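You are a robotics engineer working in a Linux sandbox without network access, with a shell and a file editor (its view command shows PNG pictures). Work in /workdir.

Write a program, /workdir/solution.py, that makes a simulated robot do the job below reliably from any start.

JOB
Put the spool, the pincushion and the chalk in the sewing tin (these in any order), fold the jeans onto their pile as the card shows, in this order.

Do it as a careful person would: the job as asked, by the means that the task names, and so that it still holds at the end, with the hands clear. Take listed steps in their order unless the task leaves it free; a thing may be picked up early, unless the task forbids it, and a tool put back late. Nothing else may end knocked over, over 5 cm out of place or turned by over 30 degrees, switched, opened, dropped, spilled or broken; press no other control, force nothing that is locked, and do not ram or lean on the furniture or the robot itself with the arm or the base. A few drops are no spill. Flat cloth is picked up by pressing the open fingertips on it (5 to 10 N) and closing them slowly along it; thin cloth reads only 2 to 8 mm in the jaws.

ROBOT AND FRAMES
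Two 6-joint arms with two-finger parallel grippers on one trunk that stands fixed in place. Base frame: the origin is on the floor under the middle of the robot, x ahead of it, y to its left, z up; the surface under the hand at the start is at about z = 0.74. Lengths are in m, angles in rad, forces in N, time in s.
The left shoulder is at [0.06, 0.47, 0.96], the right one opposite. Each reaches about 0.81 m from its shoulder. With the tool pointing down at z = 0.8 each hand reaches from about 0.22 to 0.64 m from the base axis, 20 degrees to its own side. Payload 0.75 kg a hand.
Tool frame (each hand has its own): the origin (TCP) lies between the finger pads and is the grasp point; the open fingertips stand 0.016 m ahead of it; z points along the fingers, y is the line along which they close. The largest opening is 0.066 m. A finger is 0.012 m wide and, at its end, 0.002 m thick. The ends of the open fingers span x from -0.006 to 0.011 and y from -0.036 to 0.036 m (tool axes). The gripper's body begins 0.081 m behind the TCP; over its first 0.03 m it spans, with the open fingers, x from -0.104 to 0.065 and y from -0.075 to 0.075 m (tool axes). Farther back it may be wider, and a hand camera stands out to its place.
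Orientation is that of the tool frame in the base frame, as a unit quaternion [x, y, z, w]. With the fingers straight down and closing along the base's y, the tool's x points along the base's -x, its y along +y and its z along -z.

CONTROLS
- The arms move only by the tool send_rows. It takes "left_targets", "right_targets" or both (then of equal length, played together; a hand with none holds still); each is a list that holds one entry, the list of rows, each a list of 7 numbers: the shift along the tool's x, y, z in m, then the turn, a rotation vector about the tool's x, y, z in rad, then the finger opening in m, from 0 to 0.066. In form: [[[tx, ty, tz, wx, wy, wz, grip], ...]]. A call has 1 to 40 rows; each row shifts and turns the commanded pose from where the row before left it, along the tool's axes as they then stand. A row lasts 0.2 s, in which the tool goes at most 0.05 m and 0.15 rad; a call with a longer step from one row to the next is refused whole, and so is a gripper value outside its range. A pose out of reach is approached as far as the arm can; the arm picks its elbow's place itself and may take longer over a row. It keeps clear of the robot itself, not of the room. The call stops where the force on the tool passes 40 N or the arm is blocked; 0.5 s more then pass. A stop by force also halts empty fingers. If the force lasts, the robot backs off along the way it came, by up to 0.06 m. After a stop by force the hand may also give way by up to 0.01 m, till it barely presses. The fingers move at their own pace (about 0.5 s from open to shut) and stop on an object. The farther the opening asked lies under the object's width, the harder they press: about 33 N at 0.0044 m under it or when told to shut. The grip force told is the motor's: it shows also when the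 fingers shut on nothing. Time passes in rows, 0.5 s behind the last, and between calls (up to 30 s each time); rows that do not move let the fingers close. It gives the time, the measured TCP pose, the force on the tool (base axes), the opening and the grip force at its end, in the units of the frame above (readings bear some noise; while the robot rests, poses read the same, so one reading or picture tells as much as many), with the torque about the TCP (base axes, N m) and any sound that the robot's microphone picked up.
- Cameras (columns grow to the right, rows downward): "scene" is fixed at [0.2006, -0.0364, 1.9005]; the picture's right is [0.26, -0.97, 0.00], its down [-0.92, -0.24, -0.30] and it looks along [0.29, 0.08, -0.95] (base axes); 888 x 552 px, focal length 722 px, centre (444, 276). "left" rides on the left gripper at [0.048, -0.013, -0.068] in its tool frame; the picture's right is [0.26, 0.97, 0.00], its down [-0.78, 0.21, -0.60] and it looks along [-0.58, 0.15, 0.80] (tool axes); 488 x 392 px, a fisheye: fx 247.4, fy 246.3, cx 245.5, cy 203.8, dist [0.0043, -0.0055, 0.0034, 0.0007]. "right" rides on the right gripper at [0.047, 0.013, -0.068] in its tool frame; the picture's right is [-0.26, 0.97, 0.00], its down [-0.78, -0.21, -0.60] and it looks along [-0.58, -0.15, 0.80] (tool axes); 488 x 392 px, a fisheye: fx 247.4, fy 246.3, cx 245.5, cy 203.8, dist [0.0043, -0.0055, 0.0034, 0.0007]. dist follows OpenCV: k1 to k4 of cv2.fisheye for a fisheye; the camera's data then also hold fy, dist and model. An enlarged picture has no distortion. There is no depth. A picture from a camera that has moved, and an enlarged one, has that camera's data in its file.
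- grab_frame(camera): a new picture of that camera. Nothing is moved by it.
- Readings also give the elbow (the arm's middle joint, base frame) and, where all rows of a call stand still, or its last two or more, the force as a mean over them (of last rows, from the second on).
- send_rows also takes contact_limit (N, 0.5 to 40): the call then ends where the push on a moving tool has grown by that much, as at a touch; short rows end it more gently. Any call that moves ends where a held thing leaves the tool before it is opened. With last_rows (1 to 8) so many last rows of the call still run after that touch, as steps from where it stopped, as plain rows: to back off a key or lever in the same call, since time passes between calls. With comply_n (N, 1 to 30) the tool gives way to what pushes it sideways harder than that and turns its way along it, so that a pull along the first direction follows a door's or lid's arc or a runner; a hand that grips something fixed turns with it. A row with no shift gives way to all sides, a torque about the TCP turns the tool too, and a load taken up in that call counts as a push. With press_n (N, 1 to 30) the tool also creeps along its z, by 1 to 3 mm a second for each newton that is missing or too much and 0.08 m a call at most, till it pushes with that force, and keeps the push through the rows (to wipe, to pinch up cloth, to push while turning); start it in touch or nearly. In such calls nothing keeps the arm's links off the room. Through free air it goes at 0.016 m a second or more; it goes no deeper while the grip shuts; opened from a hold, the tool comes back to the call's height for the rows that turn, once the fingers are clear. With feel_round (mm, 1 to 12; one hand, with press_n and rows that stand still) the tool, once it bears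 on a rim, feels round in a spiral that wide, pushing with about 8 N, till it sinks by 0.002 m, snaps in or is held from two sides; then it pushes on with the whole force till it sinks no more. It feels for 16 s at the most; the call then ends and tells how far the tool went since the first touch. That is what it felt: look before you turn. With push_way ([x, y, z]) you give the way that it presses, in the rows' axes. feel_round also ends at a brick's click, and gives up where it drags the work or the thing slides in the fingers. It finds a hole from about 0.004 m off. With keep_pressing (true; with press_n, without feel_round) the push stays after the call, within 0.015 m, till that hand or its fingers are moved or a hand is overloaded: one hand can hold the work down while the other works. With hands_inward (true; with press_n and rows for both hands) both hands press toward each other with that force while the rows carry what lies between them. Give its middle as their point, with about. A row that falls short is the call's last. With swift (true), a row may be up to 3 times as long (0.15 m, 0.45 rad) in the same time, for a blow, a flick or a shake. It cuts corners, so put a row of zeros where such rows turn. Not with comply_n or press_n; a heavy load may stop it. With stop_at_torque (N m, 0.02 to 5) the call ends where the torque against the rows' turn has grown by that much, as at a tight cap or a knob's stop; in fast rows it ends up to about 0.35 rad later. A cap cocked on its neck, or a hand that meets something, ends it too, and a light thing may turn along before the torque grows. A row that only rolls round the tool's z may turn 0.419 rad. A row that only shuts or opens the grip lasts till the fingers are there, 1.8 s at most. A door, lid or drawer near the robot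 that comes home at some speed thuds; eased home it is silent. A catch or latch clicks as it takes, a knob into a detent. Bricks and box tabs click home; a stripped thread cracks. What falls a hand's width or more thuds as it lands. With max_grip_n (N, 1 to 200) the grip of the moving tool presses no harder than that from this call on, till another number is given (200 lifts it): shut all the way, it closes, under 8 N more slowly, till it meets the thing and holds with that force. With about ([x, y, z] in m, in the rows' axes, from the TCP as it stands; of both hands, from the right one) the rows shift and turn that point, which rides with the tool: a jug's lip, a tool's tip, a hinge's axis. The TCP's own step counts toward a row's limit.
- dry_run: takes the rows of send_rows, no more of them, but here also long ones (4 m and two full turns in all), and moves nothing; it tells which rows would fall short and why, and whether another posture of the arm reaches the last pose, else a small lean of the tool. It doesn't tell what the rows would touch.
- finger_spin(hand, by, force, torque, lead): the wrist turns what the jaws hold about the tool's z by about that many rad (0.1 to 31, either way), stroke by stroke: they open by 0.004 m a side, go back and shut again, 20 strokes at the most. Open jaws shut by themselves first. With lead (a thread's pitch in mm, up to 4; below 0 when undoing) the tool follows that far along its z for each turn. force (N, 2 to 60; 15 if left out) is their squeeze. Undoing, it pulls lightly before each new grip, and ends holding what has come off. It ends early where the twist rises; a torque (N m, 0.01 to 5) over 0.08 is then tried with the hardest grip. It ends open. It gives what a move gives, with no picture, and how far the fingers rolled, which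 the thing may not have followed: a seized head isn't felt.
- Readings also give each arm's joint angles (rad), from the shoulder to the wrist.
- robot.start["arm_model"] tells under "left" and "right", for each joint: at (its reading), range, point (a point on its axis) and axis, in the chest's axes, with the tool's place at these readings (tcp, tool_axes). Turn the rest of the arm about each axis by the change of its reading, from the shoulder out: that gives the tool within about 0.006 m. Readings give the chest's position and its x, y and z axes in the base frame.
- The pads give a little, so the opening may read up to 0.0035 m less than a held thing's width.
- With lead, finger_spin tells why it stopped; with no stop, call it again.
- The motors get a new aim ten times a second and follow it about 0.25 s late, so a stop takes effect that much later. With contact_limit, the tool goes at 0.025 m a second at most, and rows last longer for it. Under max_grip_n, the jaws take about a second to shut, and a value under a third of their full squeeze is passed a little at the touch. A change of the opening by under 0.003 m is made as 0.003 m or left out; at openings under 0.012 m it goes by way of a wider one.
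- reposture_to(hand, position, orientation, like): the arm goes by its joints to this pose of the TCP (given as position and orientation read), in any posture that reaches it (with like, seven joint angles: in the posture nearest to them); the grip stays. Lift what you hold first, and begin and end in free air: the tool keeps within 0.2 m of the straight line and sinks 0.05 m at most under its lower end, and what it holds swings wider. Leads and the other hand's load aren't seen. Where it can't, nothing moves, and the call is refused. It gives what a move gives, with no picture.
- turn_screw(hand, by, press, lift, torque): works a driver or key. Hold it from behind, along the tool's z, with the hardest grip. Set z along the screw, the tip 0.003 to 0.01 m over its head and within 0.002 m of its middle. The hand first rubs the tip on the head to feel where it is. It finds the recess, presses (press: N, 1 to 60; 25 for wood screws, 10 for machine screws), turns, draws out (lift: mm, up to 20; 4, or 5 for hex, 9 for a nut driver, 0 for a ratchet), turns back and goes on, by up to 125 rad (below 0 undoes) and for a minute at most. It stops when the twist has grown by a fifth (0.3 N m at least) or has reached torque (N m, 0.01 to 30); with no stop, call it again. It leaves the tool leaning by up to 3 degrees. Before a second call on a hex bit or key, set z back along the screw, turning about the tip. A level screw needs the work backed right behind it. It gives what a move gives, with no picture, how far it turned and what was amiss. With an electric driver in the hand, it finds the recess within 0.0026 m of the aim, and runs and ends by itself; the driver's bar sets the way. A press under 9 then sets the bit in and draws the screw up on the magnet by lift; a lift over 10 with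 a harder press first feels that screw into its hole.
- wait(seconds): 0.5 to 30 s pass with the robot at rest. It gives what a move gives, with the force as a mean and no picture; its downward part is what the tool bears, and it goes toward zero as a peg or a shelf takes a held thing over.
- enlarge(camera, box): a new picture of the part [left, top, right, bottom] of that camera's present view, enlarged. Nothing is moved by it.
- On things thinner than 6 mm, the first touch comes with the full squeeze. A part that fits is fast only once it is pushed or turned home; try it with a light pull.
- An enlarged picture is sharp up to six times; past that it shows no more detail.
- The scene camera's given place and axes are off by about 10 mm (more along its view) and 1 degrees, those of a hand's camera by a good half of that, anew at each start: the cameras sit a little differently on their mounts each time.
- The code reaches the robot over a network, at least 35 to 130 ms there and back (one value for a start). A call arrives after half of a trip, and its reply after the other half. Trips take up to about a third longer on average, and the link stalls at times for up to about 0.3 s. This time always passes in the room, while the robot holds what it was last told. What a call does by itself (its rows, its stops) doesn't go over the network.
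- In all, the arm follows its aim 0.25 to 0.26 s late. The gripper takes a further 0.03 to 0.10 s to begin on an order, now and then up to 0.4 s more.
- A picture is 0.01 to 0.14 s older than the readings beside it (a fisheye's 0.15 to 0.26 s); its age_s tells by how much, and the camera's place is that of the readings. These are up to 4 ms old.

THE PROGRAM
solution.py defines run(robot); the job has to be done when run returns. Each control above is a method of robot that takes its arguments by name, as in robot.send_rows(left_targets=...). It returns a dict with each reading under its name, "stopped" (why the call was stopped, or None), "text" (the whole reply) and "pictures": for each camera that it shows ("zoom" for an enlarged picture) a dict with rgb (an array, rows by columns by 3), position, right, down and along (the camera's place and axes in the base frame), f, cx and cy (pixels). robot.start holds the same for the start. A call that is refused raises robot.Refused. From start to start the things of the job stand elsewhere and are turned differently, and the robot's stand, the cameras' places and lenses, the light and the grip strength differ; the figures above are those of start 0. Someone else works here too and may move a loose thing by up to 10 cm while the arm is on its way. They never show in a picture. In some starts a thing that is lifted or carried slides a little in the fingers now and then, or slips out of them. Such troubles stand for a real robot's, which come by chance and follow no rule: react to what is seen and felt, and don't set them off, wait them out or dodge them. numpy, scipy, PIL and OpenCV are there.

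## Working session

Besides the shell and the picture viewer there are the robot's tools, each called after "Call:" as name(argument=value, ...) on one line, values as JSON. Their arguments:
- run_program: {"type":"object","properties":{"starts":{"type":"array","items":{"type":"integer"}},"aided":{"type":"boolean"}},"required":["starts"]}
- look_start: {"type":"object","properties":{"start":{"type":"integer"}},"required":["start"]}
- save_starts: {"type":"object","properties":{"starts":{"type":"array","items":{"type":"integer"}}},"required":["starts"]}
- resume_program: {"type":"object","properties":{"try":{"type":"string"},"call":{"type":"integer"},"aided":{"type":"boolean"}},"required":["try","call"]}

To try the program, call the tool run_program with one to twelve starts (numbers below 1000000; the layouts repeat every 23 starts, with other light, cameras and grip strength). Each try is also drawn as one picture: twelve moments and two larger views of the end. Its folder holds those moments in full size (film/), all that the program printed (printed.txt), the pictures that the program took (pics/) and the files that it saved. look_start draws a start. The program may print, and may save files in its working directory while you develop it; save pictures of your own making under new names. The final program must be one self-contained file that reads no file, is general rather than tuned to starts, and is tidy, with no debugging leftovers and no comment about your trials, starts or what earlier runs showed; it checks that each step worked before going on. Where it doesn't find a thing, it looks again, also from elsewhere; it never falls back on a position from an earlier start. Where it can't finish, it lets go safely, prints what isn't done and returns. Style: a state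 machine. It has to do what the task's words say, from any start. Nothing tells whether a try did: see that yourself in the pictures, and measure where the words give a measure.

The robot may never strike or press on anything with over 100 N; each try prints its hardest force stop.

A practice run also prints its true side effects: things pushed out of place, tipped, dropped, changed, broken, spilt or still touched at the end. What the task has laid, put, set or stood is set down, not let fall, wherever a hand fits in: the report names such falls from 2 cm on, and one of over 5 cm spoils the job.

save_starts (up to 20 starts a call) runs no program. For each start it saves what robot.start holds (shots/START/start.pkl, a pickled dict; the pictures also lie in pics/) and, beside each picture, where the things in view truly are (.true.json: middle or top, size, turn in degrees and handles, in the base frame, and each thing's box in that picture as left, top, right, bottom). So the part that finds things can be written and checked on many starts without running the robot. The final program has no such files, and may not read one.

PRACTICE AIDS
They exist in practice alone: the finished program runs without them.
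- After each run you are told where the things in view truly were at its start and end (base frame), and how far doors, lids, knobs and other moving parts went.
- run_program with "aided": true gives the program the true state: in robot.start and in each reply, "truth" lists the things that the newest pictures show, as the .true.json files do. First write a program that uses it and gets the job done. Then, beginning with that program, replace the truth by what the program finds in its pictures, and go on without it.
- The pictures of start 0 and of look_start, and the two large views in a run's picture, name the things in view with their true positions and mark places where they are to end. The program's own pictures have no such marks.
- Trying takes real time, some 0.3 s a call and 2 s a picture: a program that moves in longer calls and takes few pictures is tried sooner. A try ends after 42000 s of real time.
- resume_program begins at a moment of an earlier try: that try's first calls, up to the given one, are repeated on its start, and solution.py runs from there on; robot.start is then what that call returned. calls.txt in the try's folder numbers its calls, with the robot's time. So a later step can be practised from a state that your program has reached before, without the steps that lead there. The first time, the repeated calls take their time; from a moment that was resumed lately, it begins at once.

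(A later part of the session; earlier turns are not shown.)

```bash
cd /workdir && ls -la . dev tmp | head -120 && cat dev/p1_base.py
```

```text
.:
total 88
drwxr-xr-x  8 agent agent  4096 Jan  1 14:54 .
drwxr-xr-x 22 root  root   4096 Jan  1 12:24 ..
-rw-r--r--  1 agent agent   567 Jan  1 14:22 build.py
drwxr-xr-x  2 agent agent  4096 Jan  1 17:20 dev
drwxr-xr-x  2 agent agent  4096 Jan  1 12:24 pics
drwxr-xr-x 58 agent agent  4096 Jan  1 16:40 runs
drwxr-xr-x 42 agent agent  4096 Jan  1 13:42 shots
-rw-r--r--  1 agent agent 47304 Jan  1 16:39 solution.py
drwxr-xr-x  3 agent agent  4096 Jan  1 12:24 start0
drwxr-xr-x  2 agent agent  4096 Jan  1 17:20 tmp

dev:
total 116
drwxr-xr-x 2 agent agent  4096 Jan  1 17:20 .
drwxr-xr-x 8 agent agent  4096 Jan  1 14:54 ..
-rw-r--r-- 1 agent agent  4010 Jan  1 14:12 core0.py
-rw-r--r-- 1 agent agent  3266 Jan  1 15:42 dbg.py
-rw-r--r-- 1 agent agent  1270 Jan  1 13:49 e1.py
-rw-r--r-- 1 agent agent  1160 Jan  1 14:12 e2.py
-rw-r--r-- 1 agent agent  1589 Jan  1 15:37 e2b.py
-rw-r--r-- 1 agent agent  2826 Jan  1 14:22 e3.py
-rw-r--r-- 1 agent agent  3828 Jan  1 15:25 e4.py
-rw-r--r-- 1 agent agent  1281 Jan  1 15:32 e5.py
-rw-r--r-- 1 agent agent  9549 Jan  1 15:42 e6.py
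-rw-r--r-- 1 agent agent  8004 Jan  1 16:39 e7.py
-rw-r--r-- 1 agent agent 22609 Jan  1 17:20 p1_base.py
-rw-r--r-- 1 agent agent  7201 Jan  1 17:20 p2_motion.py
-rw-r--r-- 1 agent agent  8223 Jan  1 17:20 p3_cloth.py
-rw-r--r-- 1 agent agent  6623 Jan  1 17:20 p4_things.py
-rw-r--r-- 1 agent agent  3480 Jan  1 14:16 vis0.py

tmp:
total 27952
drwxr-xr-x 2 agent agent    4096 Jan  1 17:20 .
drwxr-xr-x 8 agent agent    4096 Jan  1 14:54 ..
-rw-r--r-- 1 agent agent    2548 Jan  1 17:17 colours.py
-rw-r--r-- 1 agent agent     980 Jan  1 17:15 crops.py
-rw-r--r-- 1 agent agent    2907 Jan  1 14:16 fitmodel.py
-rw-r--r-- 1 agent agent    2288 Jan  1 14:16 fitpose.py
-rw-r--r-- 1 agent agent    1371 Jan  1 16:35 gaps.py
-rw-r--r-- 1 agent agent  258652 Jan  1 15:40 ident.pkl
-rw-r--r-- 1 agent agent     982 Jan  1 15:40 ident.py
-rw-r--r-- 1 agent agent    1781 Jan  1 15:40 ident2.py
-rw-r--r-- 1 agent agent 3843273 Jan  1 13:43 m0.png
-rw-r--r-- 1 agent agent 4060040 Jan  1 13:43 m1.png
-rw-r--r-- 1 agent agent 3804804 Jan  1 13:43 m2.png
-rw-r--r-- 1 agent agent 3969188 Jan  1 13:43 m3.png
-rw-r--r-- 1 agent agent 5122929 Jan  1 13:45 mm.png
-rw-r--r-- 1 agent agent    2779 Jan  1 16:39 mock.py
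-rw-r--r-- 1 agent agent     871 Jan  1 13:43 mont.py
-rw-r--r-- 1 agent agent     440 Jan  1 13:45 mont2.py
-rw-r--r-- 1 agent agent    1060 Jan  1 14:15 outline.py
-rw-r--r-- 1 agent agent    2492 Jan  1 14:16 outline2.py
-rw-r--r-- 1 agent agent 3972347 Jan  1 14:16 poses.pkl
-rw-r--r-- 1 agent agent     464 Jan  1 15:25 q.py
-rw-r--r-- 1 agent agent    2188 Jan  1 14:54 see.py
-rw-r--r-- 1 agent agent    1248 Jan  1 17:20 spot.py
-rw-r--r-- 1 agent agent     486 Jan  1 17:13 sum.py
-rw-r--r-- 1 agent agent 1388220 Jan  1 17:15 t.png
-rw-r--r-- 1 agent agent 2087681 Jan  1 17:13 t2.png
-rw-r--r-- 1 agent agent    1729 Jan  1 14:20 testcal.py
-rw-r--r-- 1 agent agent     573 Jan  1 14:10 tile.py
-rw-r--r-- 1 agent agent     896 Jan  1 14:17 tips.py
-rw-r--r-- 1 agent agent    1458 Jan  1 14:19 tips2.py
-rw-r--r-- 1 agent agent    1996 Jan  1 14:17 trail.py
-rw-r--r-- 1 agent agent    1165 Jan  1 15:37 wrench.py
"""Stow the sewing things in their tin, then fold the jeans onto their pile.

The job runs as a state machine (see Job). The arms first calibrate themselves on the outline of
the spread jeans; from then on all places are in the frame that this calibration gives, in metres.
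"""
from collections import Counter

import cv2
import numpy as np
from scipy import ndimage
from scipy.optimize import least_squares
from scipy.spatial.transform import Rotation

# ---------------------------------------------------------------- the robot and the things

SIDES = ("left", "right")
OUTWARD = {"left": 1.0, "right": -1.0}
TABLE = 0.74
OPEN = 0.066
TIP = np.array([0.0025, 0.0, 0.016])         # middle between the fingertips, in the tool frame
TIP_CORNERS = np.array([[0.008, -0.0338, 0.016], [0.008, 0.0338, 0.016]])
UPPER_ARM, FOREARM, HAND = np.array([0.06, 0.0, 0.3]), 0.3, 0.1997
UP = np.array([0.0, 0.0, 1.0])
NEAREST = 0.232                              # a low hand keeps this far ahead, off the robot's stand

# One half of the spread jeans: u across from the centre line, v along from the hems.
HALF = np.array([
    (0.0, 0.4765), (0.0105, 0.4695), (0.0185, 0.4565), (0.023, 0.4315), (0.0315, 0.3855),
    (0.039, 0.3435), (0.0485, 0.29), (0.0575, 0.224), (0.0665, 0.15), (0.0745, 0.085),
    (0.0825, 0.0), (0.188, 0.0), (0.187, 0.05), (0.1835, 0.115), (0.1795, 0.2), (0.178, 0.255),
    (0.1795, 0.32), (0.182, 0.37), (0.1825, 0.4565), (0.1785, 0.4665), (0.1685, 0.48),
    (0.1685, 0.4955), (0.1585, 0.5395), (0.152, 0.5595), (0.138, 0.5935), (0.127, 0.614),
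    (0.125, 0.6255), (0.1255, 0.644), (0.0, 0.644)])
SPREAD = np.vstack([HALF, HALF[-2:0:-1] * [-1, 1]])
LENGTH = 0.644
CLOTH_MIDDLE, CLOTH_EDGE_RADIUS = TABLE + 0.0045, 0.0035


class Failed(Exception):
    """A step that did not work and cannot be made good."""


# ---------------------------------------------------------------- geometry

def turn(vector):
    return cv2.Rodrigues(np.asarray(vector, float))[0]


def turn_between(a, b):
    """The rotation vector, in the axes of a, that takes a to b."""
    return Rotation.from_matrix(a.T @ b).as_rotvec()


def about_y(angle):
    c, s = np.cos(angle), np.sin(angle)
    return np.array([[c, 0, s], [0, 1, 0], [-s, 0, c]])


def about_z(angle):
    c, s = np.cos(angle), np.sin(angle)
    return np.array([[c, -s, 0], [s, c, 0], [0, 0, 1]])


def unit(vector):
    return vector / (np.linalg.norm(vector, axis=-1, keepdims=True) + 1e-12)


def heading(vector):
    return float(np.degrees(np.arctan2(vector[1], vector[0])))


def direction(degrees):
    return np.array([np.cos(np.radians(degrees)), np.sin(np.radians(degrees))])


def wrap(degrees, period=360.0):
    return (degrees + period / 2) % period - period / 2


def at_height(xy, z):
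    xy = np.asarray(xy, float)[..., :2]
    return np.concatenate([xy, np.full_like(xy[..., :1], z)], -1)


def leaning(lean, toward):
    x, y = direction(toward)
    return turn(np.radians(lean) * np.array([y, -x, 0.0]))


def pointing_down(yaw=0.0, lean=0.0, toward=0.0):
    """Tool axes with the camera looking along `yaw` and the fingers leaning along `toward`."""
    return leaning(lean, toward) @ about_z(np.radians(yaw)) @ np.diag([-1.0, 1.0, -1.0])


class Frame:
    """Flat coordinates on the table: an origin and the heading of the first axis."""

    def __init__(self, origin, yaw):
        self.origin, self.yaw = np.array(origin[:2], float), float(yaw)
        self.axes = about_z(np.radians(yaw))[:2, :2]

    def out(self, local):
        return np.asarray(local, float) @ self.axes.T + self.origin

    def into(self, world):
        return (np.asarray(world, float)[..., :2] - self.origin) @ self.axes


def nearest_on_outline(outline, points, normals):
    """Foot, outward normal and distance of the nearest side that faces the same way as each point."""
    sides = np.roll(outline, -1, 0) - outline
    facing = unit(sides[:, ::-1] * [1, -1])
    share = np.clip(((points[:, None] - outline) * sides).sum(-1) / (sides ** 2).sum(1), 0, 1)
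    feet = outline + share[..., None] * sides
    distance = np.linalg.norm(points[:, None] - feet, axis=-1) + (normals @ facing.T < 0.6)
    side, index = distance.argmin(1), np.arange(len(points))
    return feet[index, side], facing[side], distance[index, side]


# ---------------------------------------------------------------- pictures

class View:
    """A picture with its lens and its place."""

    def __init__(self, picture):
        self.rgb = np.asarray(picture["rgb"])
        self.place = np.array(picture["position"], float)
        u, _, vt = np.linalg.svd(np.array([picture[k] for k in ("right", "down", "along")], float).T)
        self.axes = u @ vt
        self.focal = np.array([picture["f"], picture.get("fy", picture["f"])], float)
        self.centre = np.array([picture["cx"], picture["cy"]], float) - 0.5
        self.fisheye = picture["dist"] if picture.get("model") == "fisheye" else None
        self.smooth = cv2.GaussianBlur(self.rgb.astype(np.float32), (0, 0), 0.8)
        red, green, blue = np.moveaxis(self.smooth, -1, 0)
        self.blueness = (blue - red) / (blue + red + 30)
        self.redness = (red - green) / (red + green + 10)
        self.yellowness = (green - blue) / (green + blue + 10)
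        self.light = self.smooth.mean(-1)
        self.clear = np.ones(self.light.shape, bool)
        self.joints = None

    def _stretch(self, angle):
        return 1 + sum(k * angle ** (2 * i + 2) for i, k in enumerate(self.fisheye))

    def rays(self, pixels):
        """Unit rays in the camera's own axes."""
        flat = (np.asarray(pixels, float) - self.centre) / self.focal
        if self.fisheye is None:
            return unit(np.concatenate([flat, np.ones_like(flat[..., :1])], -1))
        radius = angle = np.linalg.norm(flat, axis=-1, keepdims=True) + 1e-12
        for _ in range(3):
            angle = radius / self._stretch(angle)
        return np.concatenate([flat / radius * np.sin(angle), np.cos(angle)], -1)

    def pixels(self, rays):
        if self.fisheye is None:
            return rays[..., :2] / np.maximum(rays[..., 2:], 1e-3) * self.focal + self.centre
        radius = np.linalg.norm(rays[..., :2], axis=-1, keepdims=True) + 1e-12
        angle = np.minimum(np.arctan2(radius, rays[..., 2:]), 1.6)
        return rays[..., :2] / radius * angle * self._stretch(angle) * self.focal + self.centre

    def project(self, points):
        return self.pixels((np.asarray(points, float) - self.place) @ self.axes)

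    def onto(self, pixels, z):
        """Where the pixels' rays meet the level z."""
        return meet_level(self.place, self.rays(pixels) @ self.axes.T, z)

    def sample(self, image, pixels, outside=0.0):
        where = [pixels[..., 1], pixels[..., 0]]
        return ndimage.map_coordinates(np.asarray(image, np.float32), where, order=1, cval=outside)

    def cloth_edges(self, count=260):
        """Pixels where denim meets the bare table, and the way out of the denim at each."""
        contours = cv2.findContours((self.blueness > 0).astype(np.uint8), cv2.RETR_LIST,
                                    cv2.CHAIN_APPROX_NONE)[0]
        pixels = np.concatenate([np.zeros((0, 2))] + [c[::2, 0] for c in contours if len(c) > 40])
        slope_y, slope_x = np.gradient(cv2.GaussianBlur(self.blueness, (0, 0), 1.5))
        normals = -unit(np.stack([self.sample(slope_x, pixels), self.sample(slope_y, pixels)], -1))
        across = pixels[:, None] + np.arange(-5, 5.1, 0.5)[:, None] * normals[:, None]
        profile = self.sample(self.blueness, across)
        inner, outer = profile[:, :3].mean(1), profile[:, -3:].mean(1)
        good = (inner > 0.04) & (outer < -0.04) & (inner - outer > 0.12)
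        good &= self.sample(self.light * self.clear, across).min(1, initial=255) > 35
        share = np.clip((profile - outer[:, None]) / (inner - outer + 1e-6)[:, None], 0, 1)
        pixels = pixels + (share.sum(1) * 0.5 - 5.25)[:, None] * normals
        keep = np.flatnonzero(good)[::max(1, round(good.sum() / count))]
        return pixels[keep], normals[keep]


def meet_level(place, rays, z):
    return place[:2] + rays[..., :2] * (z - place[2]) / np.minimum(rays[..., 2:], -1e-3)


class Edges:
    """The denim's edges in one view, kept as rays so that the view's place can be refined."""

    def __init__(self, view, count=260):
        pixels, normals = view.cloth_edges(count)
        self.view = view
        self.rays = view.rays(pixels)
        self.beside = view.rays(pixels + 2 * normals[:, ::-1] * [1, -1])

    def on_level(self, place, axes, z):
        """Points, outward normals, the outline's bulge seen at this slant, and the error expected."""
        rays = self.rays @ axes.T
        points = meet_level(place, rays, z)
        normals = unit(meet_level(place, self.beside @ axes.T, z) - points)[:, ::-1] * [1, -1]
        steep = np.maximum(-rays[:, 2], 0.05)
        slant = np.abs((normals * rays[:, :2]).sum(1)) / steep
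        bulge = CLOTH_EDGE_RADIUS * (np.hypot(1, slant) - 1)
        pixel = (place[2] - z) / steep / self.view.focal[0]
        error = 0.0005 + 0.7 * pixel * np.hypot(1, slant) + 0.001 * slant + (steep < 0.33)
        return points - normals * bulge[:, None], normals, error


# ---------------------------------------------------------------- an arm and its calibration

class Arm:
    """Kinematics of one arm: as its motors read it, and as it truly stands."""

    # joint offsets, base shift, base tilt, tool shift, camera shift, camera turn
    SPREAD_OF_ERRORS = np.repeat([0.025, 0.003, 0.005, 0.003, 0.0055, 0.009], [6, 3, 2, 3, 3, 3])
    FRICTION = np.array([0.002, 0.012, 0.0085, 0.0, 0.0037, 0.0])   # how far a moving joint trails
    SOFTNESS = 0.0085                                               # of shoulder and elbow, rad per N m

    def __init__(self, side, start):
        self.side = side
        self.shoulder = np.array([0.06, 0.47 * OUTWARD[side], 0.96])
        self.errors = np.zeros(len(self.SPREAD_OF_ERRORS))
        self.grip = OPEN
        self.lag = np.zeros(6)
        self.fingers, self.finger_light = None, 0.0
        place, axes = self.forward(self.joints(start))
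        view = View(start["pictures"][side])
        self.mount = axes.T @ (view.place - place), axes.T @ view.axes

    def joints(self, reply):
        mirror = -OUTWARD[self.side]
        return np.array(reply[self.side + "_joint angles"])[[0, 1, 3, 4, 5, 6]] * [mirror, 1, 1, mirror, 1, mirror]

    def forward(self, joints):
        axes = about_z(joints[0]) @ about_y(joints[1])
        place = self.shoulder + axes @ UPPER_ARM
        axes = axes @ about_y(joints[2])
        place = place + FOREARM * axes[:, 2]
        axes = axes @ about_z(joints[3]) @ about_y(joints[4]) @ about_z(joints[5])
        return place + HAND * axes[:, 2], axes

    def inverse(self, place, axes):
        wrist = place - HAND * axes[:, 2] - self.shoulder
        upper, crook = np.linalg.norm(UPPER_ARM), np.arctan2(UPPER_ARM[0], UPPER_ARM[2])
        bend = np.arccos(np.clip((wrist @ wrist - upper ** 2 - FOREARM ** 2) / (2 * upper * FOREARM), -1, 1))
        swing = np.arctan2(wrist[1], wrist[0])
        raise_ = (np.arctan2(np.hypot(*wrist[:2]), wrist[2]) - crook
                  - np.arctan2(FOREARM * np.sin(bend), upper + FOREARM * np.cos(bend)))
        rest = (about_z(swing) @ about_y(raise_ + bend + crook)).T @ axes
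        return np.array([swing, raise_, bend + crook, np.arctan2(rest[1, 2], rest[0, 2]),
                         np.arccos(np.clip(rest[2, 2], -1, 1)), np.arctan2(rest[2, 1], -rest[2, 0])])

    def feel_lag(self, reply):
        """Learn from the force reading how far shoulder and elbow stand from their aims."""
        joints = self.joints(reply)
        place, axes = self.forward(joints)
        wrist, plane = place - HAND * axes[:, 2] - self.shoulder, about_z(joints[0])
        levers = np.array([wrist, wrist - plane @ about_y(joints[1]) @ UPPER_ARM])
        self.lag[1:3] = self.SOFTNESS * np.cross(levers, reply[self.side + "_ft_force"]) @ plane[:, 1]

    def aim(self, joints):
        """The pose that the motors are told, for the arm to sag and trail onto these readings."""
        forearm = np.sin(joints[1] + joints[2])
        sag = [0, 0.011 * (np.sin(joints[1] + 0.2) + forearm), 0.006 * forearm, 0, 0, 0]
        return self.forward(joints - sag - self.lag)

    def _base(self, errors):
        return turn([errors[9], errors[10], 0.0])

    def tool(self, joints, errors=None):
        """The true pose of the TCP at these readings."""
        errors = self.errors if errors is None else errors
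        place, axes = self.forward(joints + errors[:6])
        base = self._base(errors)
        return self.shoulder + errors[6:9] + base @ (place + axes @ errors[11:14] - self.shoulder), base @ axes

    def camera_on_tool(self, errors):
        return self.mount[0] + errors[14:17], turn(errors[17:20]) @ self.mount[1]

    def camera(self, joints, errors=None):
        errors = self.errors if errors is None else errors
        place, axes = self.tool(joints, errors)
        shift, turned = self.camera_on_tool(errors)
        return place + axes @ shift, axes @ turned

    def readings_for(self, tip, axes):
        """The joint readings at which the fingertips truly have this pose."""
        base = self._base(self.errors)
        place = self.shoulder + base.T @ (tip - axes @ (TIP + self.errors[11:14]) - self.shoulder - self.errors[6:9])
        return self.inverse(place, base.T @ axes) - self.errors[:6]

    def reaches(self, tip, axes):
        joints = self.readings_for(tip, axes)
        return joints[1] < 1.17 and joints[2] > 0.48 and joints[4] < 2.12

    def outward(self, point):
        return heading(np.asarray(point)[:2] - self.shoulder[:2])

    def within_reach(self, tip, axes, most=60):
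        """These axes, leaned away from the shoulder by as little as the reach needs."""
        for lean in np.arange(0, most, 1.0):
            leaned = leaning(lean, self.outward(tip)) @ axes
            if self.reaches(tip, leaned):
                return leaned
        raise Failed(f"a place is out of the {self.side} arm's reach")

    def find_fingers(self, views):
        """Mask the open fingers, the dark parts common to all views; give their tips' corners."""
        light = np.median([view.light for view in views], 0)
        probe = views[0]
        seen = lambda point: probe.pixels((np.asarray(point) - self.mount[0]) @ self.mount[1])
        corners, levels = [], []
        for corner in TIP_CORNERS:
            aim, root = seen(corner), seen([0.005, corner[1] * 1.25, -0.012]).astype(int)
            way = unit(aim - seen([0.004, corner[1] * 1.15, 0.004]))
            left, top = aim.astype(int) - 50
            window = light[top:top + 100, left:left + 100]
            dark = np.percentile(light[root[1] - 12:root[1] + 13, root[0] - 12:root[0] + 13], 60)
            levels.append((min(dark, np.percentile(window, 8) * 1.5 + 10) + np.percentile(window, 70)) / 2)
            labels = ndimage.label(window < levels[-1])[0]
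            sizes = np.bincount(labels.ravel())[1:]
            if not len(sizes):
                raise Failed(f"the {self.side} camera does not show its fingers")
            points = np.argwhere(labels == sizes.argmax() + 1)[:, ::-1]
            reach = points @ way
            corners.append(points[reach > reach.max() - 0.8].mean(0) + [left, top])
        self.finger_light = min(levels)
        self.fingers = ndimage.binary_dilation(ndimage.binary_opening(light < min(levels), iterations=2), iterations=3)
        return probe.rays(np.array(corners))


def place_outline(outline, points, normals, centres, yaws):
    """Among the given poses, the frame in which the outline lies on most of the edge points."""
    cell, corner = 0.004, outline.min(0) - 0.06
    shape = np.ceil((outline.max(0) + 0.06 - corner) / cell).astype(int)
    grid = corner + cell * (np.indices(shape).reshape(2, -1).T + 0.5)
    fit = np.array([np.clip(1 - nearest_on_outline(outline, grid, np.tile(direction(45 * k), (len(grid), 1)))[2] / 0.03, 0, 1)
                    for k in range(8)]).reshape(8, *shape)
    middle = (outline.min(0) + outline.max(0)) / 2
    best = (-1.0, None)
    for yaw in yaws:
        axes = Frame((0, 0), yaw).axes
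        local = normals @ axes
        sector = np.round(np.arctan2(local[:, 1], local[:, 0]) / (np.pi / 4)).astype(int) % 8
        cells = (((points - centres[:, None]) @ axes + middle - corner) / cell).astype(int)
        score = fit[sector, np.clip(cells[..., 0], 0, shape[0] - 1), np.clip(cells[..., 1], 0, shape[1] - 1)].sum(1)
        if score.max() > best[0]:
            best = score.max(), Frame(centres[score.argmax()] - axes @ middle, yaw)
    return best[1]


def solve(misfits, values, associate, gates):
    """Robust Gauss-Newton: `associate` pairs the edges anew within each gate, `misfits` weighs them."""
    for gate in gates:
        pairs = associate(values, gate)
        base, robust = misfits(values, pairs)
        slopes = np.array([(misfits(values + 1e-5 * step, pairs)[0] - base) / 1e-5 for step in np.eye(len(values))]).T
        change = np.zeros(len(values))
        for _ in range(4):
            weight = np.where(robust, (1 + ((base + slopes @ change) / (gate * 150)) ** 2) ** -0.5, 1.0)
            change = -np.linalg.lstsq(slopes * weight[:, None], base * weight, rcond=None)[0]
        values = values + change
    return values, associate(values, gates[-1])


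def pair_edges(edges, place, axes, jeans, gate):
    points, normals, error = edges.on_level(place, axes, CLOTH_MIDDLE)
    feet, facing, distance = nearest_on_outline(SPREAD, jeans.into(points), normals @ jeans.axes)
    near = (distance < gate + 2 * error) & (error < 0.01)
    bulge = points - meet_level(place, edges.rays @ axes.T, CLOTH_MIDDLE)
    return edges.rays[near], (feet - bulge @ jeans.axes)[near], facing[near], 2.5 * error[near]


def edge_misfits(pairs, place, axes, jeans):
    rays, feet, facing, error = pairs
    return ((jeans.into(meet_level(place, rays @ axes.T, CLOTH_MIDDLE)) - feet) * facing).sum(1) / error


GATES = (0.045, 0.035, 0.025, 0.018, 0.012, 0.008, 0.005, 0.004, 0.003)


def calibrate_arms(arms, views):
    """Fit both arms' errors and the jeans' frame to the views; give the frame and the share that fits."""
    corners = {arm.side: arm.find_fingers(views[arm.side]) for arm in arms}
    for arm in arms:
        for view in views[arm.side]:
            view.clear = ~arm.fingers
    edges = [(k, Edges(view)) for k, arm in enumerate(arms) for view in views[arm.side]]
    seen = [e.on_level(*arms[k].camera(e.view.joints, 0 * arms[k].errors), CLOTH_MIDDLE) for k, e in edges]
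    points, normals, error = (np.concatenate(part) for part in zip(*seen))
    sure = np.flatnonzero(error < 0.006)
    if len(sure) < 400:
        return None, 0.0
    sure = sure[::len(sure) // 400]
    centres = np.mgrid[0.28:0.62:0.012, -0.22:0.22:0.012].reshape(2, -1).T
    rough = place_outline(SPREAD, points[sure], normals[sure], centres, np.arange(-30, 31, 3))
    spread = Arm.SPREAD_OF_ERRORS

    def unpack(values):
        return values[:-3].reshape(2, -1), Frame(values[-3:-1], np.degrees(values[-1]))

    def associate(values, gate):
        errors, jeans = unpack(values)
        return [pair_edges(e, *arms[k].camera(e.view.joints, errors[k]), jeans, gate) for k, e in edges]

    def misfits(values, pairs):
        errors, jeans = unpack(values)
        parts = [edge_misfits(p, *arms[k].camera(e.view.joints, errors[k]), jeans) for (k, e), p in zip(edges, pairs)]
        loose = sum(map(len, parts))
        for arm, error in zip(arms, errors):
            shift, axes = arm.camera_on_tool(error)
            parts += [(unit((TIP_CORNERS - shift) @ axes) - corners[arm.side]).ravel() / 0.004, error / spread]
        parts = np.concatenate(parts)
        return parts, np.arange(len(parts)) < loose

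    values = np.r_[np.zeros(2 * len(spread)), rough.origin, np.radians(rough.yaw)]
    values, pairs = solve(misfits, values, associate, GATES)
    errors, jeans = unpack(values)
    shares = []
    for k, arm in enumerate(arms):
        arm.errors = errors[k]
        for view in views[arm.side]:
            view.place, view.axes = arm.camera(view.joints)
        own = [(e, p) for (j, e), p in zip(edges, pairs) if j == k]
        shares.append(sum(len(p[0]) for _, p in own) / max(1, sum(len(e.rays) for e, _ in own)))
    return jeans, min(shares)


def calibrate_scene(view, jeans):
    """The fixed camera's true place and axes, or None if it sees too little of the jeans."""
    edges = Edges(view, 700)
    pose = lambda values: (view.place + values[:3], turn(values[3:]) @ view.axes)

    def misfits(values, pairs):
        parts = np.r_[edge_misfits(pairs, *pose(values), jeans), values / np.repeat([0.012, 0.018], 3)]
        return parts, np.arange(len(parts)) < len(parts) - 6

    values, pairs = solve(misfits, np.zeros(6), lambda v, gate: pair_edges(edges, *pose(v), jeans, gate), GATES)
    return pose(values) if len(pairs[0]) > 150 else None


def find_spread(views, guess):
    """The frame of the spread jeans, near the guess, and the share of their edges that fits it."""
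    edges = [Edges(view, 400) for view in views]
    seen = [e.on_level(e.view.place, e.view.axes, CLOTH_MIDDLE) for e in edges]
    points, normals, error = (np.concatenate(part) for part in zip(*seen))
    points, normals = points[error < 0.006], normals[error < 0.006]
    if len(points) < 150:
        return guess, 0.0
    centres = guess.out((0, LENGTH / 2)) + np.mgrid[-0.12:0.121:0.012, -0.12:0.121:0.012].reshape(2, -1).T
    rough = place_outline(SPREAD, points[::2], normals[::2], centres, guess.yaw + np.arange(-15, 16, 3))
    frame = lambda values: Frame(values[:2], np.degrees(values[2]))

    def associate(values, gate):
        return [pair_edges(e, e.view.place, e.view.axes, frame(values), gate) for e in edges]

    def misfits(values, pairs):
        parts = np.concatenate([edge_misfits(p, e.view.place, e.view.axes, frame(values)) for e, p in zip(edges, pairs)])
        return parts, np.ones(len(parts), bool)

    jeans = frame(solve(misfits, np.r_[rough.origin, np.radians(rough.yaw)], associate, GATES[2:-2])[0])
    local = jeans.into(points)
    own = (np.abs(local[:, 0]) < 0.25) & (local[:, 1] > -0.015) & (local[:, 1] < LENGTH + 0.05)
    distance = nearest_on_outline(SPREAD, local[own], normals[own] @ jeans.axes)[2]
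    return jeans, float(np.mean(distance < 0.012)) if own.sum() > 100 else 0.0
```

```bash
cd /workdir && cat dev/p2_motion.py dev/p3_cloth.py
```

```text
# ---------------------------------------------------------------- moving and looking

class Body:
    """The robot, moved by the true poses of its fingertips: (tip, axes, opening) for each row."""

    def __init__(self, robot):
        self.robot, self.reply = robot, robot.start
        self.arms = {side: Arm(side, robot.start) for side in SIDES}
        self.scene_pose = None

    def pose(self, side):
        arm = self.arms[side]
        place, axes = arm.tool(arm.joints(self.reply))
        return place + axes @ TIP, axes

    def width(self, side):
        return self.reply[side + "_gripper_width"]

    def line(self, side, tip=None, axes=None, grip=None, step=0.04, rows=1, start=None):
        """A straight path of at least so many rows, leaned wherever the reach needs it."""
        arm = self.arms[side]
        tip_from, axes_from = self.pose(side) if start is None else start[:2]
        grip_from = arm.grip if start is None else start[2]
        tip = tip_from if tip is None else np.asarray(tip, float)
        grip = grip_from if grip is None else grip
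        twist = turn_between(axes_from, axes_from if axes is None else arm.within_reach(tip, axes))
        rows = int(np.ceil(max(rows, np.linalg.norm(tip - tip_from) / step, np.linalg.norm(twist) / 0.135)))
        path = []
        for share in np.arange(1, rows + 1) / rows:
            point = tip_from + share * (tip - tip_from)
            path.append((point, arm.within_reach(point, axes_from @ turn(share * twist)),
                         grip_from + share * (grip - grip_from)))
        return path

    def _aims(self, side, path, pressing):
        """What the motors are told along a path. A pressing arm keeps the lag that it has."""
        arm = self.arms[side]
        arm.feel_lag(self.reply)
        before = arm.joints(self.reply)
        aims = [(*arm.aim(before), arm.grip)]
        for tip, axes, grip in path:
            joints = arm.readings_for(tip, axes)
            if not pressing:
                arm.lag = np.clip(arm.lag - 5 * wrap(joints - before, 2 * np.pi), -arm.FRICTION, arm.FRICTION)
            aims.append((*arm.aim(joints), grip))
            before = joints
        return aims

    def follow(self, paths, **options):
        """Play the hands' paths together; give the reason if the robot stopped short."""
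        count = max(map(len, paths.values()))
        poses, rows = {}, {side: [] for side in paths}
        for side, path in paths.items():
            poses[side] = self._aims(side, path, "press_n" in options)
            poses[side] += poses[side][-1:] * (count - len(path))
        for k in range(count):
            steps = {side: (p[k + 1][0] - p[k][0], turn_between(p[k][1], p[k + 1][1])) for side, p in poses.items()}
            parts = int(max(max(np.linalg.norm(s) / 0.0498, np.linalg.norm(t) / 0.1495) for s, t in steps.values())) + 1
            for side, (shift, twist) in steps.items():
                for part in range(parts):
                    axes = poses[side][k][1] @ turn(twist * part / parts)
                    grip = np.clip(poses[side][k + 1][2], 0.0, OPEN)
                    rows[side].append([float(x) for x in (*axes.T @ shift / parts, *twist / parts, grip)])
        for first in range(0, max(map(len, rows.values())), 40):
            batch = {side + "_targets": [r[first:first + 40]] for side, r in rows.items()}
            self.reply = self.robot.send_rows(**batch, **options)
            for side, r in rows.items():
                self.arms[side].grip = r[first:first + 40][-1][-1]
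            if self.reply["stopped"]:
                return self.reply["stopped"]
        return None

    def route(self, side, stops, step=0.04):
        """Straight lines through the stops, each (tip, axes, opening) with None for what stays."""
        path = []
        for stop in stops:
            path += self.line(side, *stop, step=step, start=path[-1] if path else None)
        return path

    def move(self, goals, step=0.04, **options):
        """Straight moves to {side: (tip, axes, opening)}; None keeps a part as it is."""
        return self.follow({side: self.line(side, *goal, step=step) for side, goal in goals.items()}, **options)

    def settle(self, side, tip, axes=None, tolerance=0.0025):
        """Make up for what the soft joints have left of the way to this place."""
        for _ in range(2):
            if np.linalg.norm(self.pose(side)[0] - tip) > tolerance:
                self.follow({side: self.line(side, tip, axes, rows=2)})

    def grip(self, side, opening, **options):
        """Open or shut the fingers where they are."""
        self.reply = self.robot.send_rows(**{side + "_targets": [[[0.0] * 6 + [float(opening)]] * 2]}, **options)
        self.arms[side].grip = opening

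    def look(self, camera):
        view = View(self.robot.grab_frame(camera=camera)["pictures"][camera])
        if camera in self.arms:
            arm = self.arms[camera]
            view.joints = arm.joints(self.reply)
            view.place, view.axes = arm.camera(view.joints)
            if arm.fingers is not None and self.width(camera) > OPEN - 0.003:
                view.clear = ~arm.fingers
            else:
                grey = (view.light < arm.finger_light) & (np.abs(view.blueness) < 0.07)
                view.clear = ~ndimage.binary_dilation(ndimage.binary_opening(grey, iterations=3), iterations=4)
        elif self.scene_pose is not None:
            view.place, view.axes = self.scene_pose
        return view

    def above(self, side, point, height=0.24, yaw=None):
        """The hand's pose for its camera to see the point from above, between the fingers."""
        arm = self.arms[side]
        yaw = arm.outward(point) if yaw is None else yaw
        camera = at_height(np.asarray(point)[:2] - 0.2 * height * direction(yaw), TABLE + height)
        leans = [(lean, yaw) for lean in range(-10, 12, 2)] + [(lean, arm.outward(point)) for lean in range(0, 60, 2)]
        for lean, toward in leans:
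            axes = pointing_down(yaw, lean, toward)
            tip = camera + axes @ (TIP - arm.mount[0])
            if arm.reaches(tip, axes):
                break
        return tip, axes

    def look_from(self, goals):
        """Go to the poses, let the arms come to rest and take a picture with each hand."""
        paths = {side: self.line(side, tip, axes, OPEN, step=0.044) for side, (tip, axes) in goals.items()}
        self.follow({side: path + path[-1:] for side, path in paths.items()})
        return {side: self.look(side) for side in goals}


# Poses for calibrating, for the left hand (mirrored for the right): tip, yaw, lean, lean's heading.
SURVEY = (
    ((0.36, 0.42, 0.99), -5, 0, 0),
    ((0.33, 0.30, 0.98), -45, 15, 150),
    ((0.50, 0.38, 0.91), -100, 5, 0),
    ((0.52, 0.22, 0.90), -135, 22, -20),
    ((0.42, 0.16, 0.88), -70, 25, 20),
    ((0.33, 0.16, 0.97), 0, 20, -110),
    ((0.31, 0.17, 0.86), 15, 8, -60),
    ((0.42, 0.15, 0.90), 75, 12, -60),
    ((0.36, 0.24, 0.97), 20, 10, 200),
)


def survey_pose(side, tip, yaw, lean, toward):
    sign = OUTWARD[side]
    return np.array(tip) * [1, sign, 1], pointing_down(sign * yaw, lean, sign * toward)


# ---------------------------------------------------------------- seeing cloth

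def outer_edge(v):
    """How far the outer seam of the spread jeans lies from their centre line."""
    return np.interp(v, HALF[11:-1, 1], HALF[11:-1, 0])


def near_seam_shift(view, jeans, v):
    """By how much the near leg's outer seam, about v, lies across from where the frame has it."""
    points, normals, error = Edges(view, 600).on_level(view.place, view.axes, CLOTH_MIDDLE)
    local = jeans.into(points)
    shift = local[:, 0] + outer_edge(local[:, 1])
    good = ((normals @ jeans.axes)[:, 0] < -0.7) & (np.abs(shift) < 0.05) & (error < 0.006)
    good &= (np.abs(local[:, 1] - v) < 0.14) & (local[:, 1] > 0.02) & (local[:, 1] < LENGTH - 0.04)
    return float(np.median(shift[good])) if good.sum() > 10 else 0.0


class Footprint:
    """Where denim lies about the origin of a frame, on a grid, as far as all the views agree.

    Of several pieces it is the one that covers most of the grid's part `core` (in the frame's axes).
    """

    CELL = 0.002

    def __init__(self, views, frame, half, levels, core):
        self.frame = frame
        self.along, self.across = (np.arange(-h, h, self.CELL) + self.CELL / 2 for h in half)
        self.local = np.stack(np.meshgrid(self.along, self.across, indexing="ij"), -1)
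        points = frame.out(self.local)
        filled = np.zeros(points.shape[:2], bool)
        for z in levels:
            denim, bare = np.zeros((2, *filled.shape), bool)
            for view in views:
                pixels = view.project(at_height(points, z))
                seen = view.sample(view.clear & (view.light > 25), pixels) > 0.99
                blueness = view.sample(view.blueness, pixels)
                denim |= seen & (blueness > 0.01)
                bare |= seen & (blueness < -0.01)
            filled |= denim & ~bare
        labels = ndimage.label(ndimage.binary_opening(ndimage.binary_closing(filled, iterations=2), iterations=2))[0]
        chosen = np.argmax(np.bincount(labels[core(self.local)], minlength=2)[1:]) + 1
        self.mask = ndimage.binary_fill_holes(labels == chosen)

    def end(self):
        """The end of the cloth that faces along the frame: its middle, its heading and its width."""
        columns = self.mask.sum(0) > 8
        if columns.sum() < 20:
            return None
        reach = np.where(self.mask, self.along[:, None], -1.0).max(0)[columns] + self.CELL / 2
        across = self.across[columns]
        front = reach > np.percentile(reach, 80) - 0.022
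        for _ in range(3):
            slope, offset = np.polyfit(across[front], reach[front], 1)
            front = np.abs(reach - slope * across - offset) < 0.012
        low, high = across[front].min(), across[front].max()
        inner = front & (np.abs(across - (low + high) / 2) < 0.36 * (high - low))
        slope, offset = np.polyfit(across[inner], reach[inner], 1)
        middle = self.frame.out([offset + slope * (low + high) / 2, (low + high) / 2])
        return middle, self.frame.yaw - np.degrees(np.arctan(slope)), high - low + self.CELL

    def box(self, turns=np.arange(-15, 15.1, 0.5)):
        """The tightest rectangle about the cloth, turned from the frame by one of `turns`: frame and size."""
        rim = self.local[self.mask & ~ndimage.binary_erosion(self.mask)]
        if len(rim) < 50:
            return None
        spans = [np.percentile(Frame((0, 0), t).into(rim), [1, 99], axis=0) for t in turns]
        best = int(np.argmin([np.prod(high - low) for low, high in spans]))
        low, high = spans[best]
        middle = self.frame.out(Frame((0, 0), turns[best]).out((low + high) / 2))
        return Frame(middle, self.frame.yaw + turns[best]), high - low + self.CELL


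# ---------------------------------------------------------------- handling cloth

class Pinch:
    """A hold on all layers at an edge: one finger presses on the cloth, the other scoops from the table."""

    STAND_OFF = 0.010

    def __init__(self, arm, edge, inward, camera_side, depth, tilt, thickness):
        self.side, self.tilt, self.thickness = arm.side, np.radians(tilt), thickness
        self.opening = min(OPEN, (depth + self.STAND_OFF) / np.cos(self.tilt))
        span = self.opening * np.cos(self.tilt)
        self.held = edge + direction(inward) * (span - self.STAND_OFF)
        stances = sorted((lean + 0.7 * abs(twist), lean, twist) for lean in range(0, 36, 2) for twist in range(-32, 33, 8))
        for _, lean, self.twist in stances:
            yaw = inward + self.twist + camera_side
            toward = yaw if abs(wrap(yaw - arm.outward(edge))) < 90 else yaw + 180
            self.axes = leaning(tilt, inward + self.twist) @ pointing_down(yaw, lean, toward)
            self.way = direction(inward + self.twist)
            self.middle = self.held - self.way * span / 2
            if arm.reaches(at_height(self.middle + 0.008 * direction(arm.outward(edge)), TABLE - 0.004), self.axes):
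                break
        else:
            raise Failed(f"an edge of the jeans is out of the {arm.side} arm's reach")
        self.lead = 0.002 + 0.009 * abs(self.way @ direction(arm.outward(edge)))

    def approach(self, body):
        rise = self.opening / 2 * np.sin(self.tilt)
        low = at_height(self.middle, TABLE + max(rise, self.thickness - rise) + 0.002)
        path = body.line(self.side, low + 0.05 * UP, self.axes, self.opening)
        return path + body.line(self.side, low, step=0.02, start=path[-1])

    def close(self, body):
        """Shut the fingers so that the inner one stays where it is and the outer one stays on the table."""
        tip, axes = body.pose(self.side)
        self.held = tip[:2] + self.way * self.opening / 2 * np.cos(self.tilt)
        travel = (self.opening - self.thickness / 2) / 2
        first = tip + at_height(self.way * self.lead, 0.0), axes, self.opening
        last = first[0] + at_height(self.way * (travel * np.cos(self.tilt) + 0.003), -travel * np.sin(self.tilt))
        path = [first] + body.line(self.side, last, grip=0.0, rows=6, start=first)
        return path + path[-1:] * 2


def pinch(body, holds, press):
    """Take the holds together; tell whether each hand has cloth in it."""
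    body.follow({hold.side: hold.approach(body) for hold in holds})
    show(body, 'near', [h.side for h in holds])  #D
    body.follow({hold.side: body.line(hold.side, rows=4) for hold in holds}, press_n=press)
    show(body, 'press', [h.side for h in holds])  #D
    body.follow({hold.side: hold.close(body) for hold in holds}, press_n=press)
    show(body, 'pinch', [h.side for h in holds]); say('   held', [(h.held, h.twist) for h in holds])  #D
    return all(body.width(hold.side) > 0.001 for hold in holds)


def let_go(body, ways, sweep=0.055):
    """Open the fingers, stroke the edge that they held flat along {side: way}, and rise."""
    paths = {}
    for side, way in ways.items():
        tip, axes = body.pose(side)
        paths[side] = [(tip - at_height(way * 0.004, 0.0), axes, 0.032 if body.width(side) < 0.012 else 0.046)]
    body.follow(paths)
    show(body, 'open', ways)  #D
    for side, way in ways.items():
        end = body.pose(side)[0] + at_height(way * sweep, 0.0)
        end[0] = max(end[0], NEAREST)
        paths[side] = body.route(side, [(end,), (end + 0.07 * UP,)], step=0.025)
    body.follow(paths)


def arc(body, side, end, profile, axes, rows=None):
    """A path to above `end` through (share of the way, z) pairs, turning evenly into `axes`."""
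    tip, axes_from = body.pose(side)
    shares, heights = np.array([(0.0, tip[2]), *profile]).T
    corners = np.c_[tip[:2] + shares[:, None] * (np.asarray(end)[:2] - tip[:2]), heights]
    lengths = np.r_[0, np.cumsum(np.linalg.norm(np.diff(corners, axis=0), axis=1))]
    twist = turn_between(axes_from, axes)
    rows = rows or int(np.ceil(max(lengths[-1] / 0.034, np.linalg.norm(twist) / 0.13)))
    path = []
    for share in np.arange(1, rows + 1) / rows:
        point = np.array([np.interp(share * lengths[-1], lengths, corners[:, k]) for k in range(3)])
        path.append((point, body.arms[side].within_reach(point, axes_from @ turn(share * twist)), body.arms[side].grip))
    return path
```

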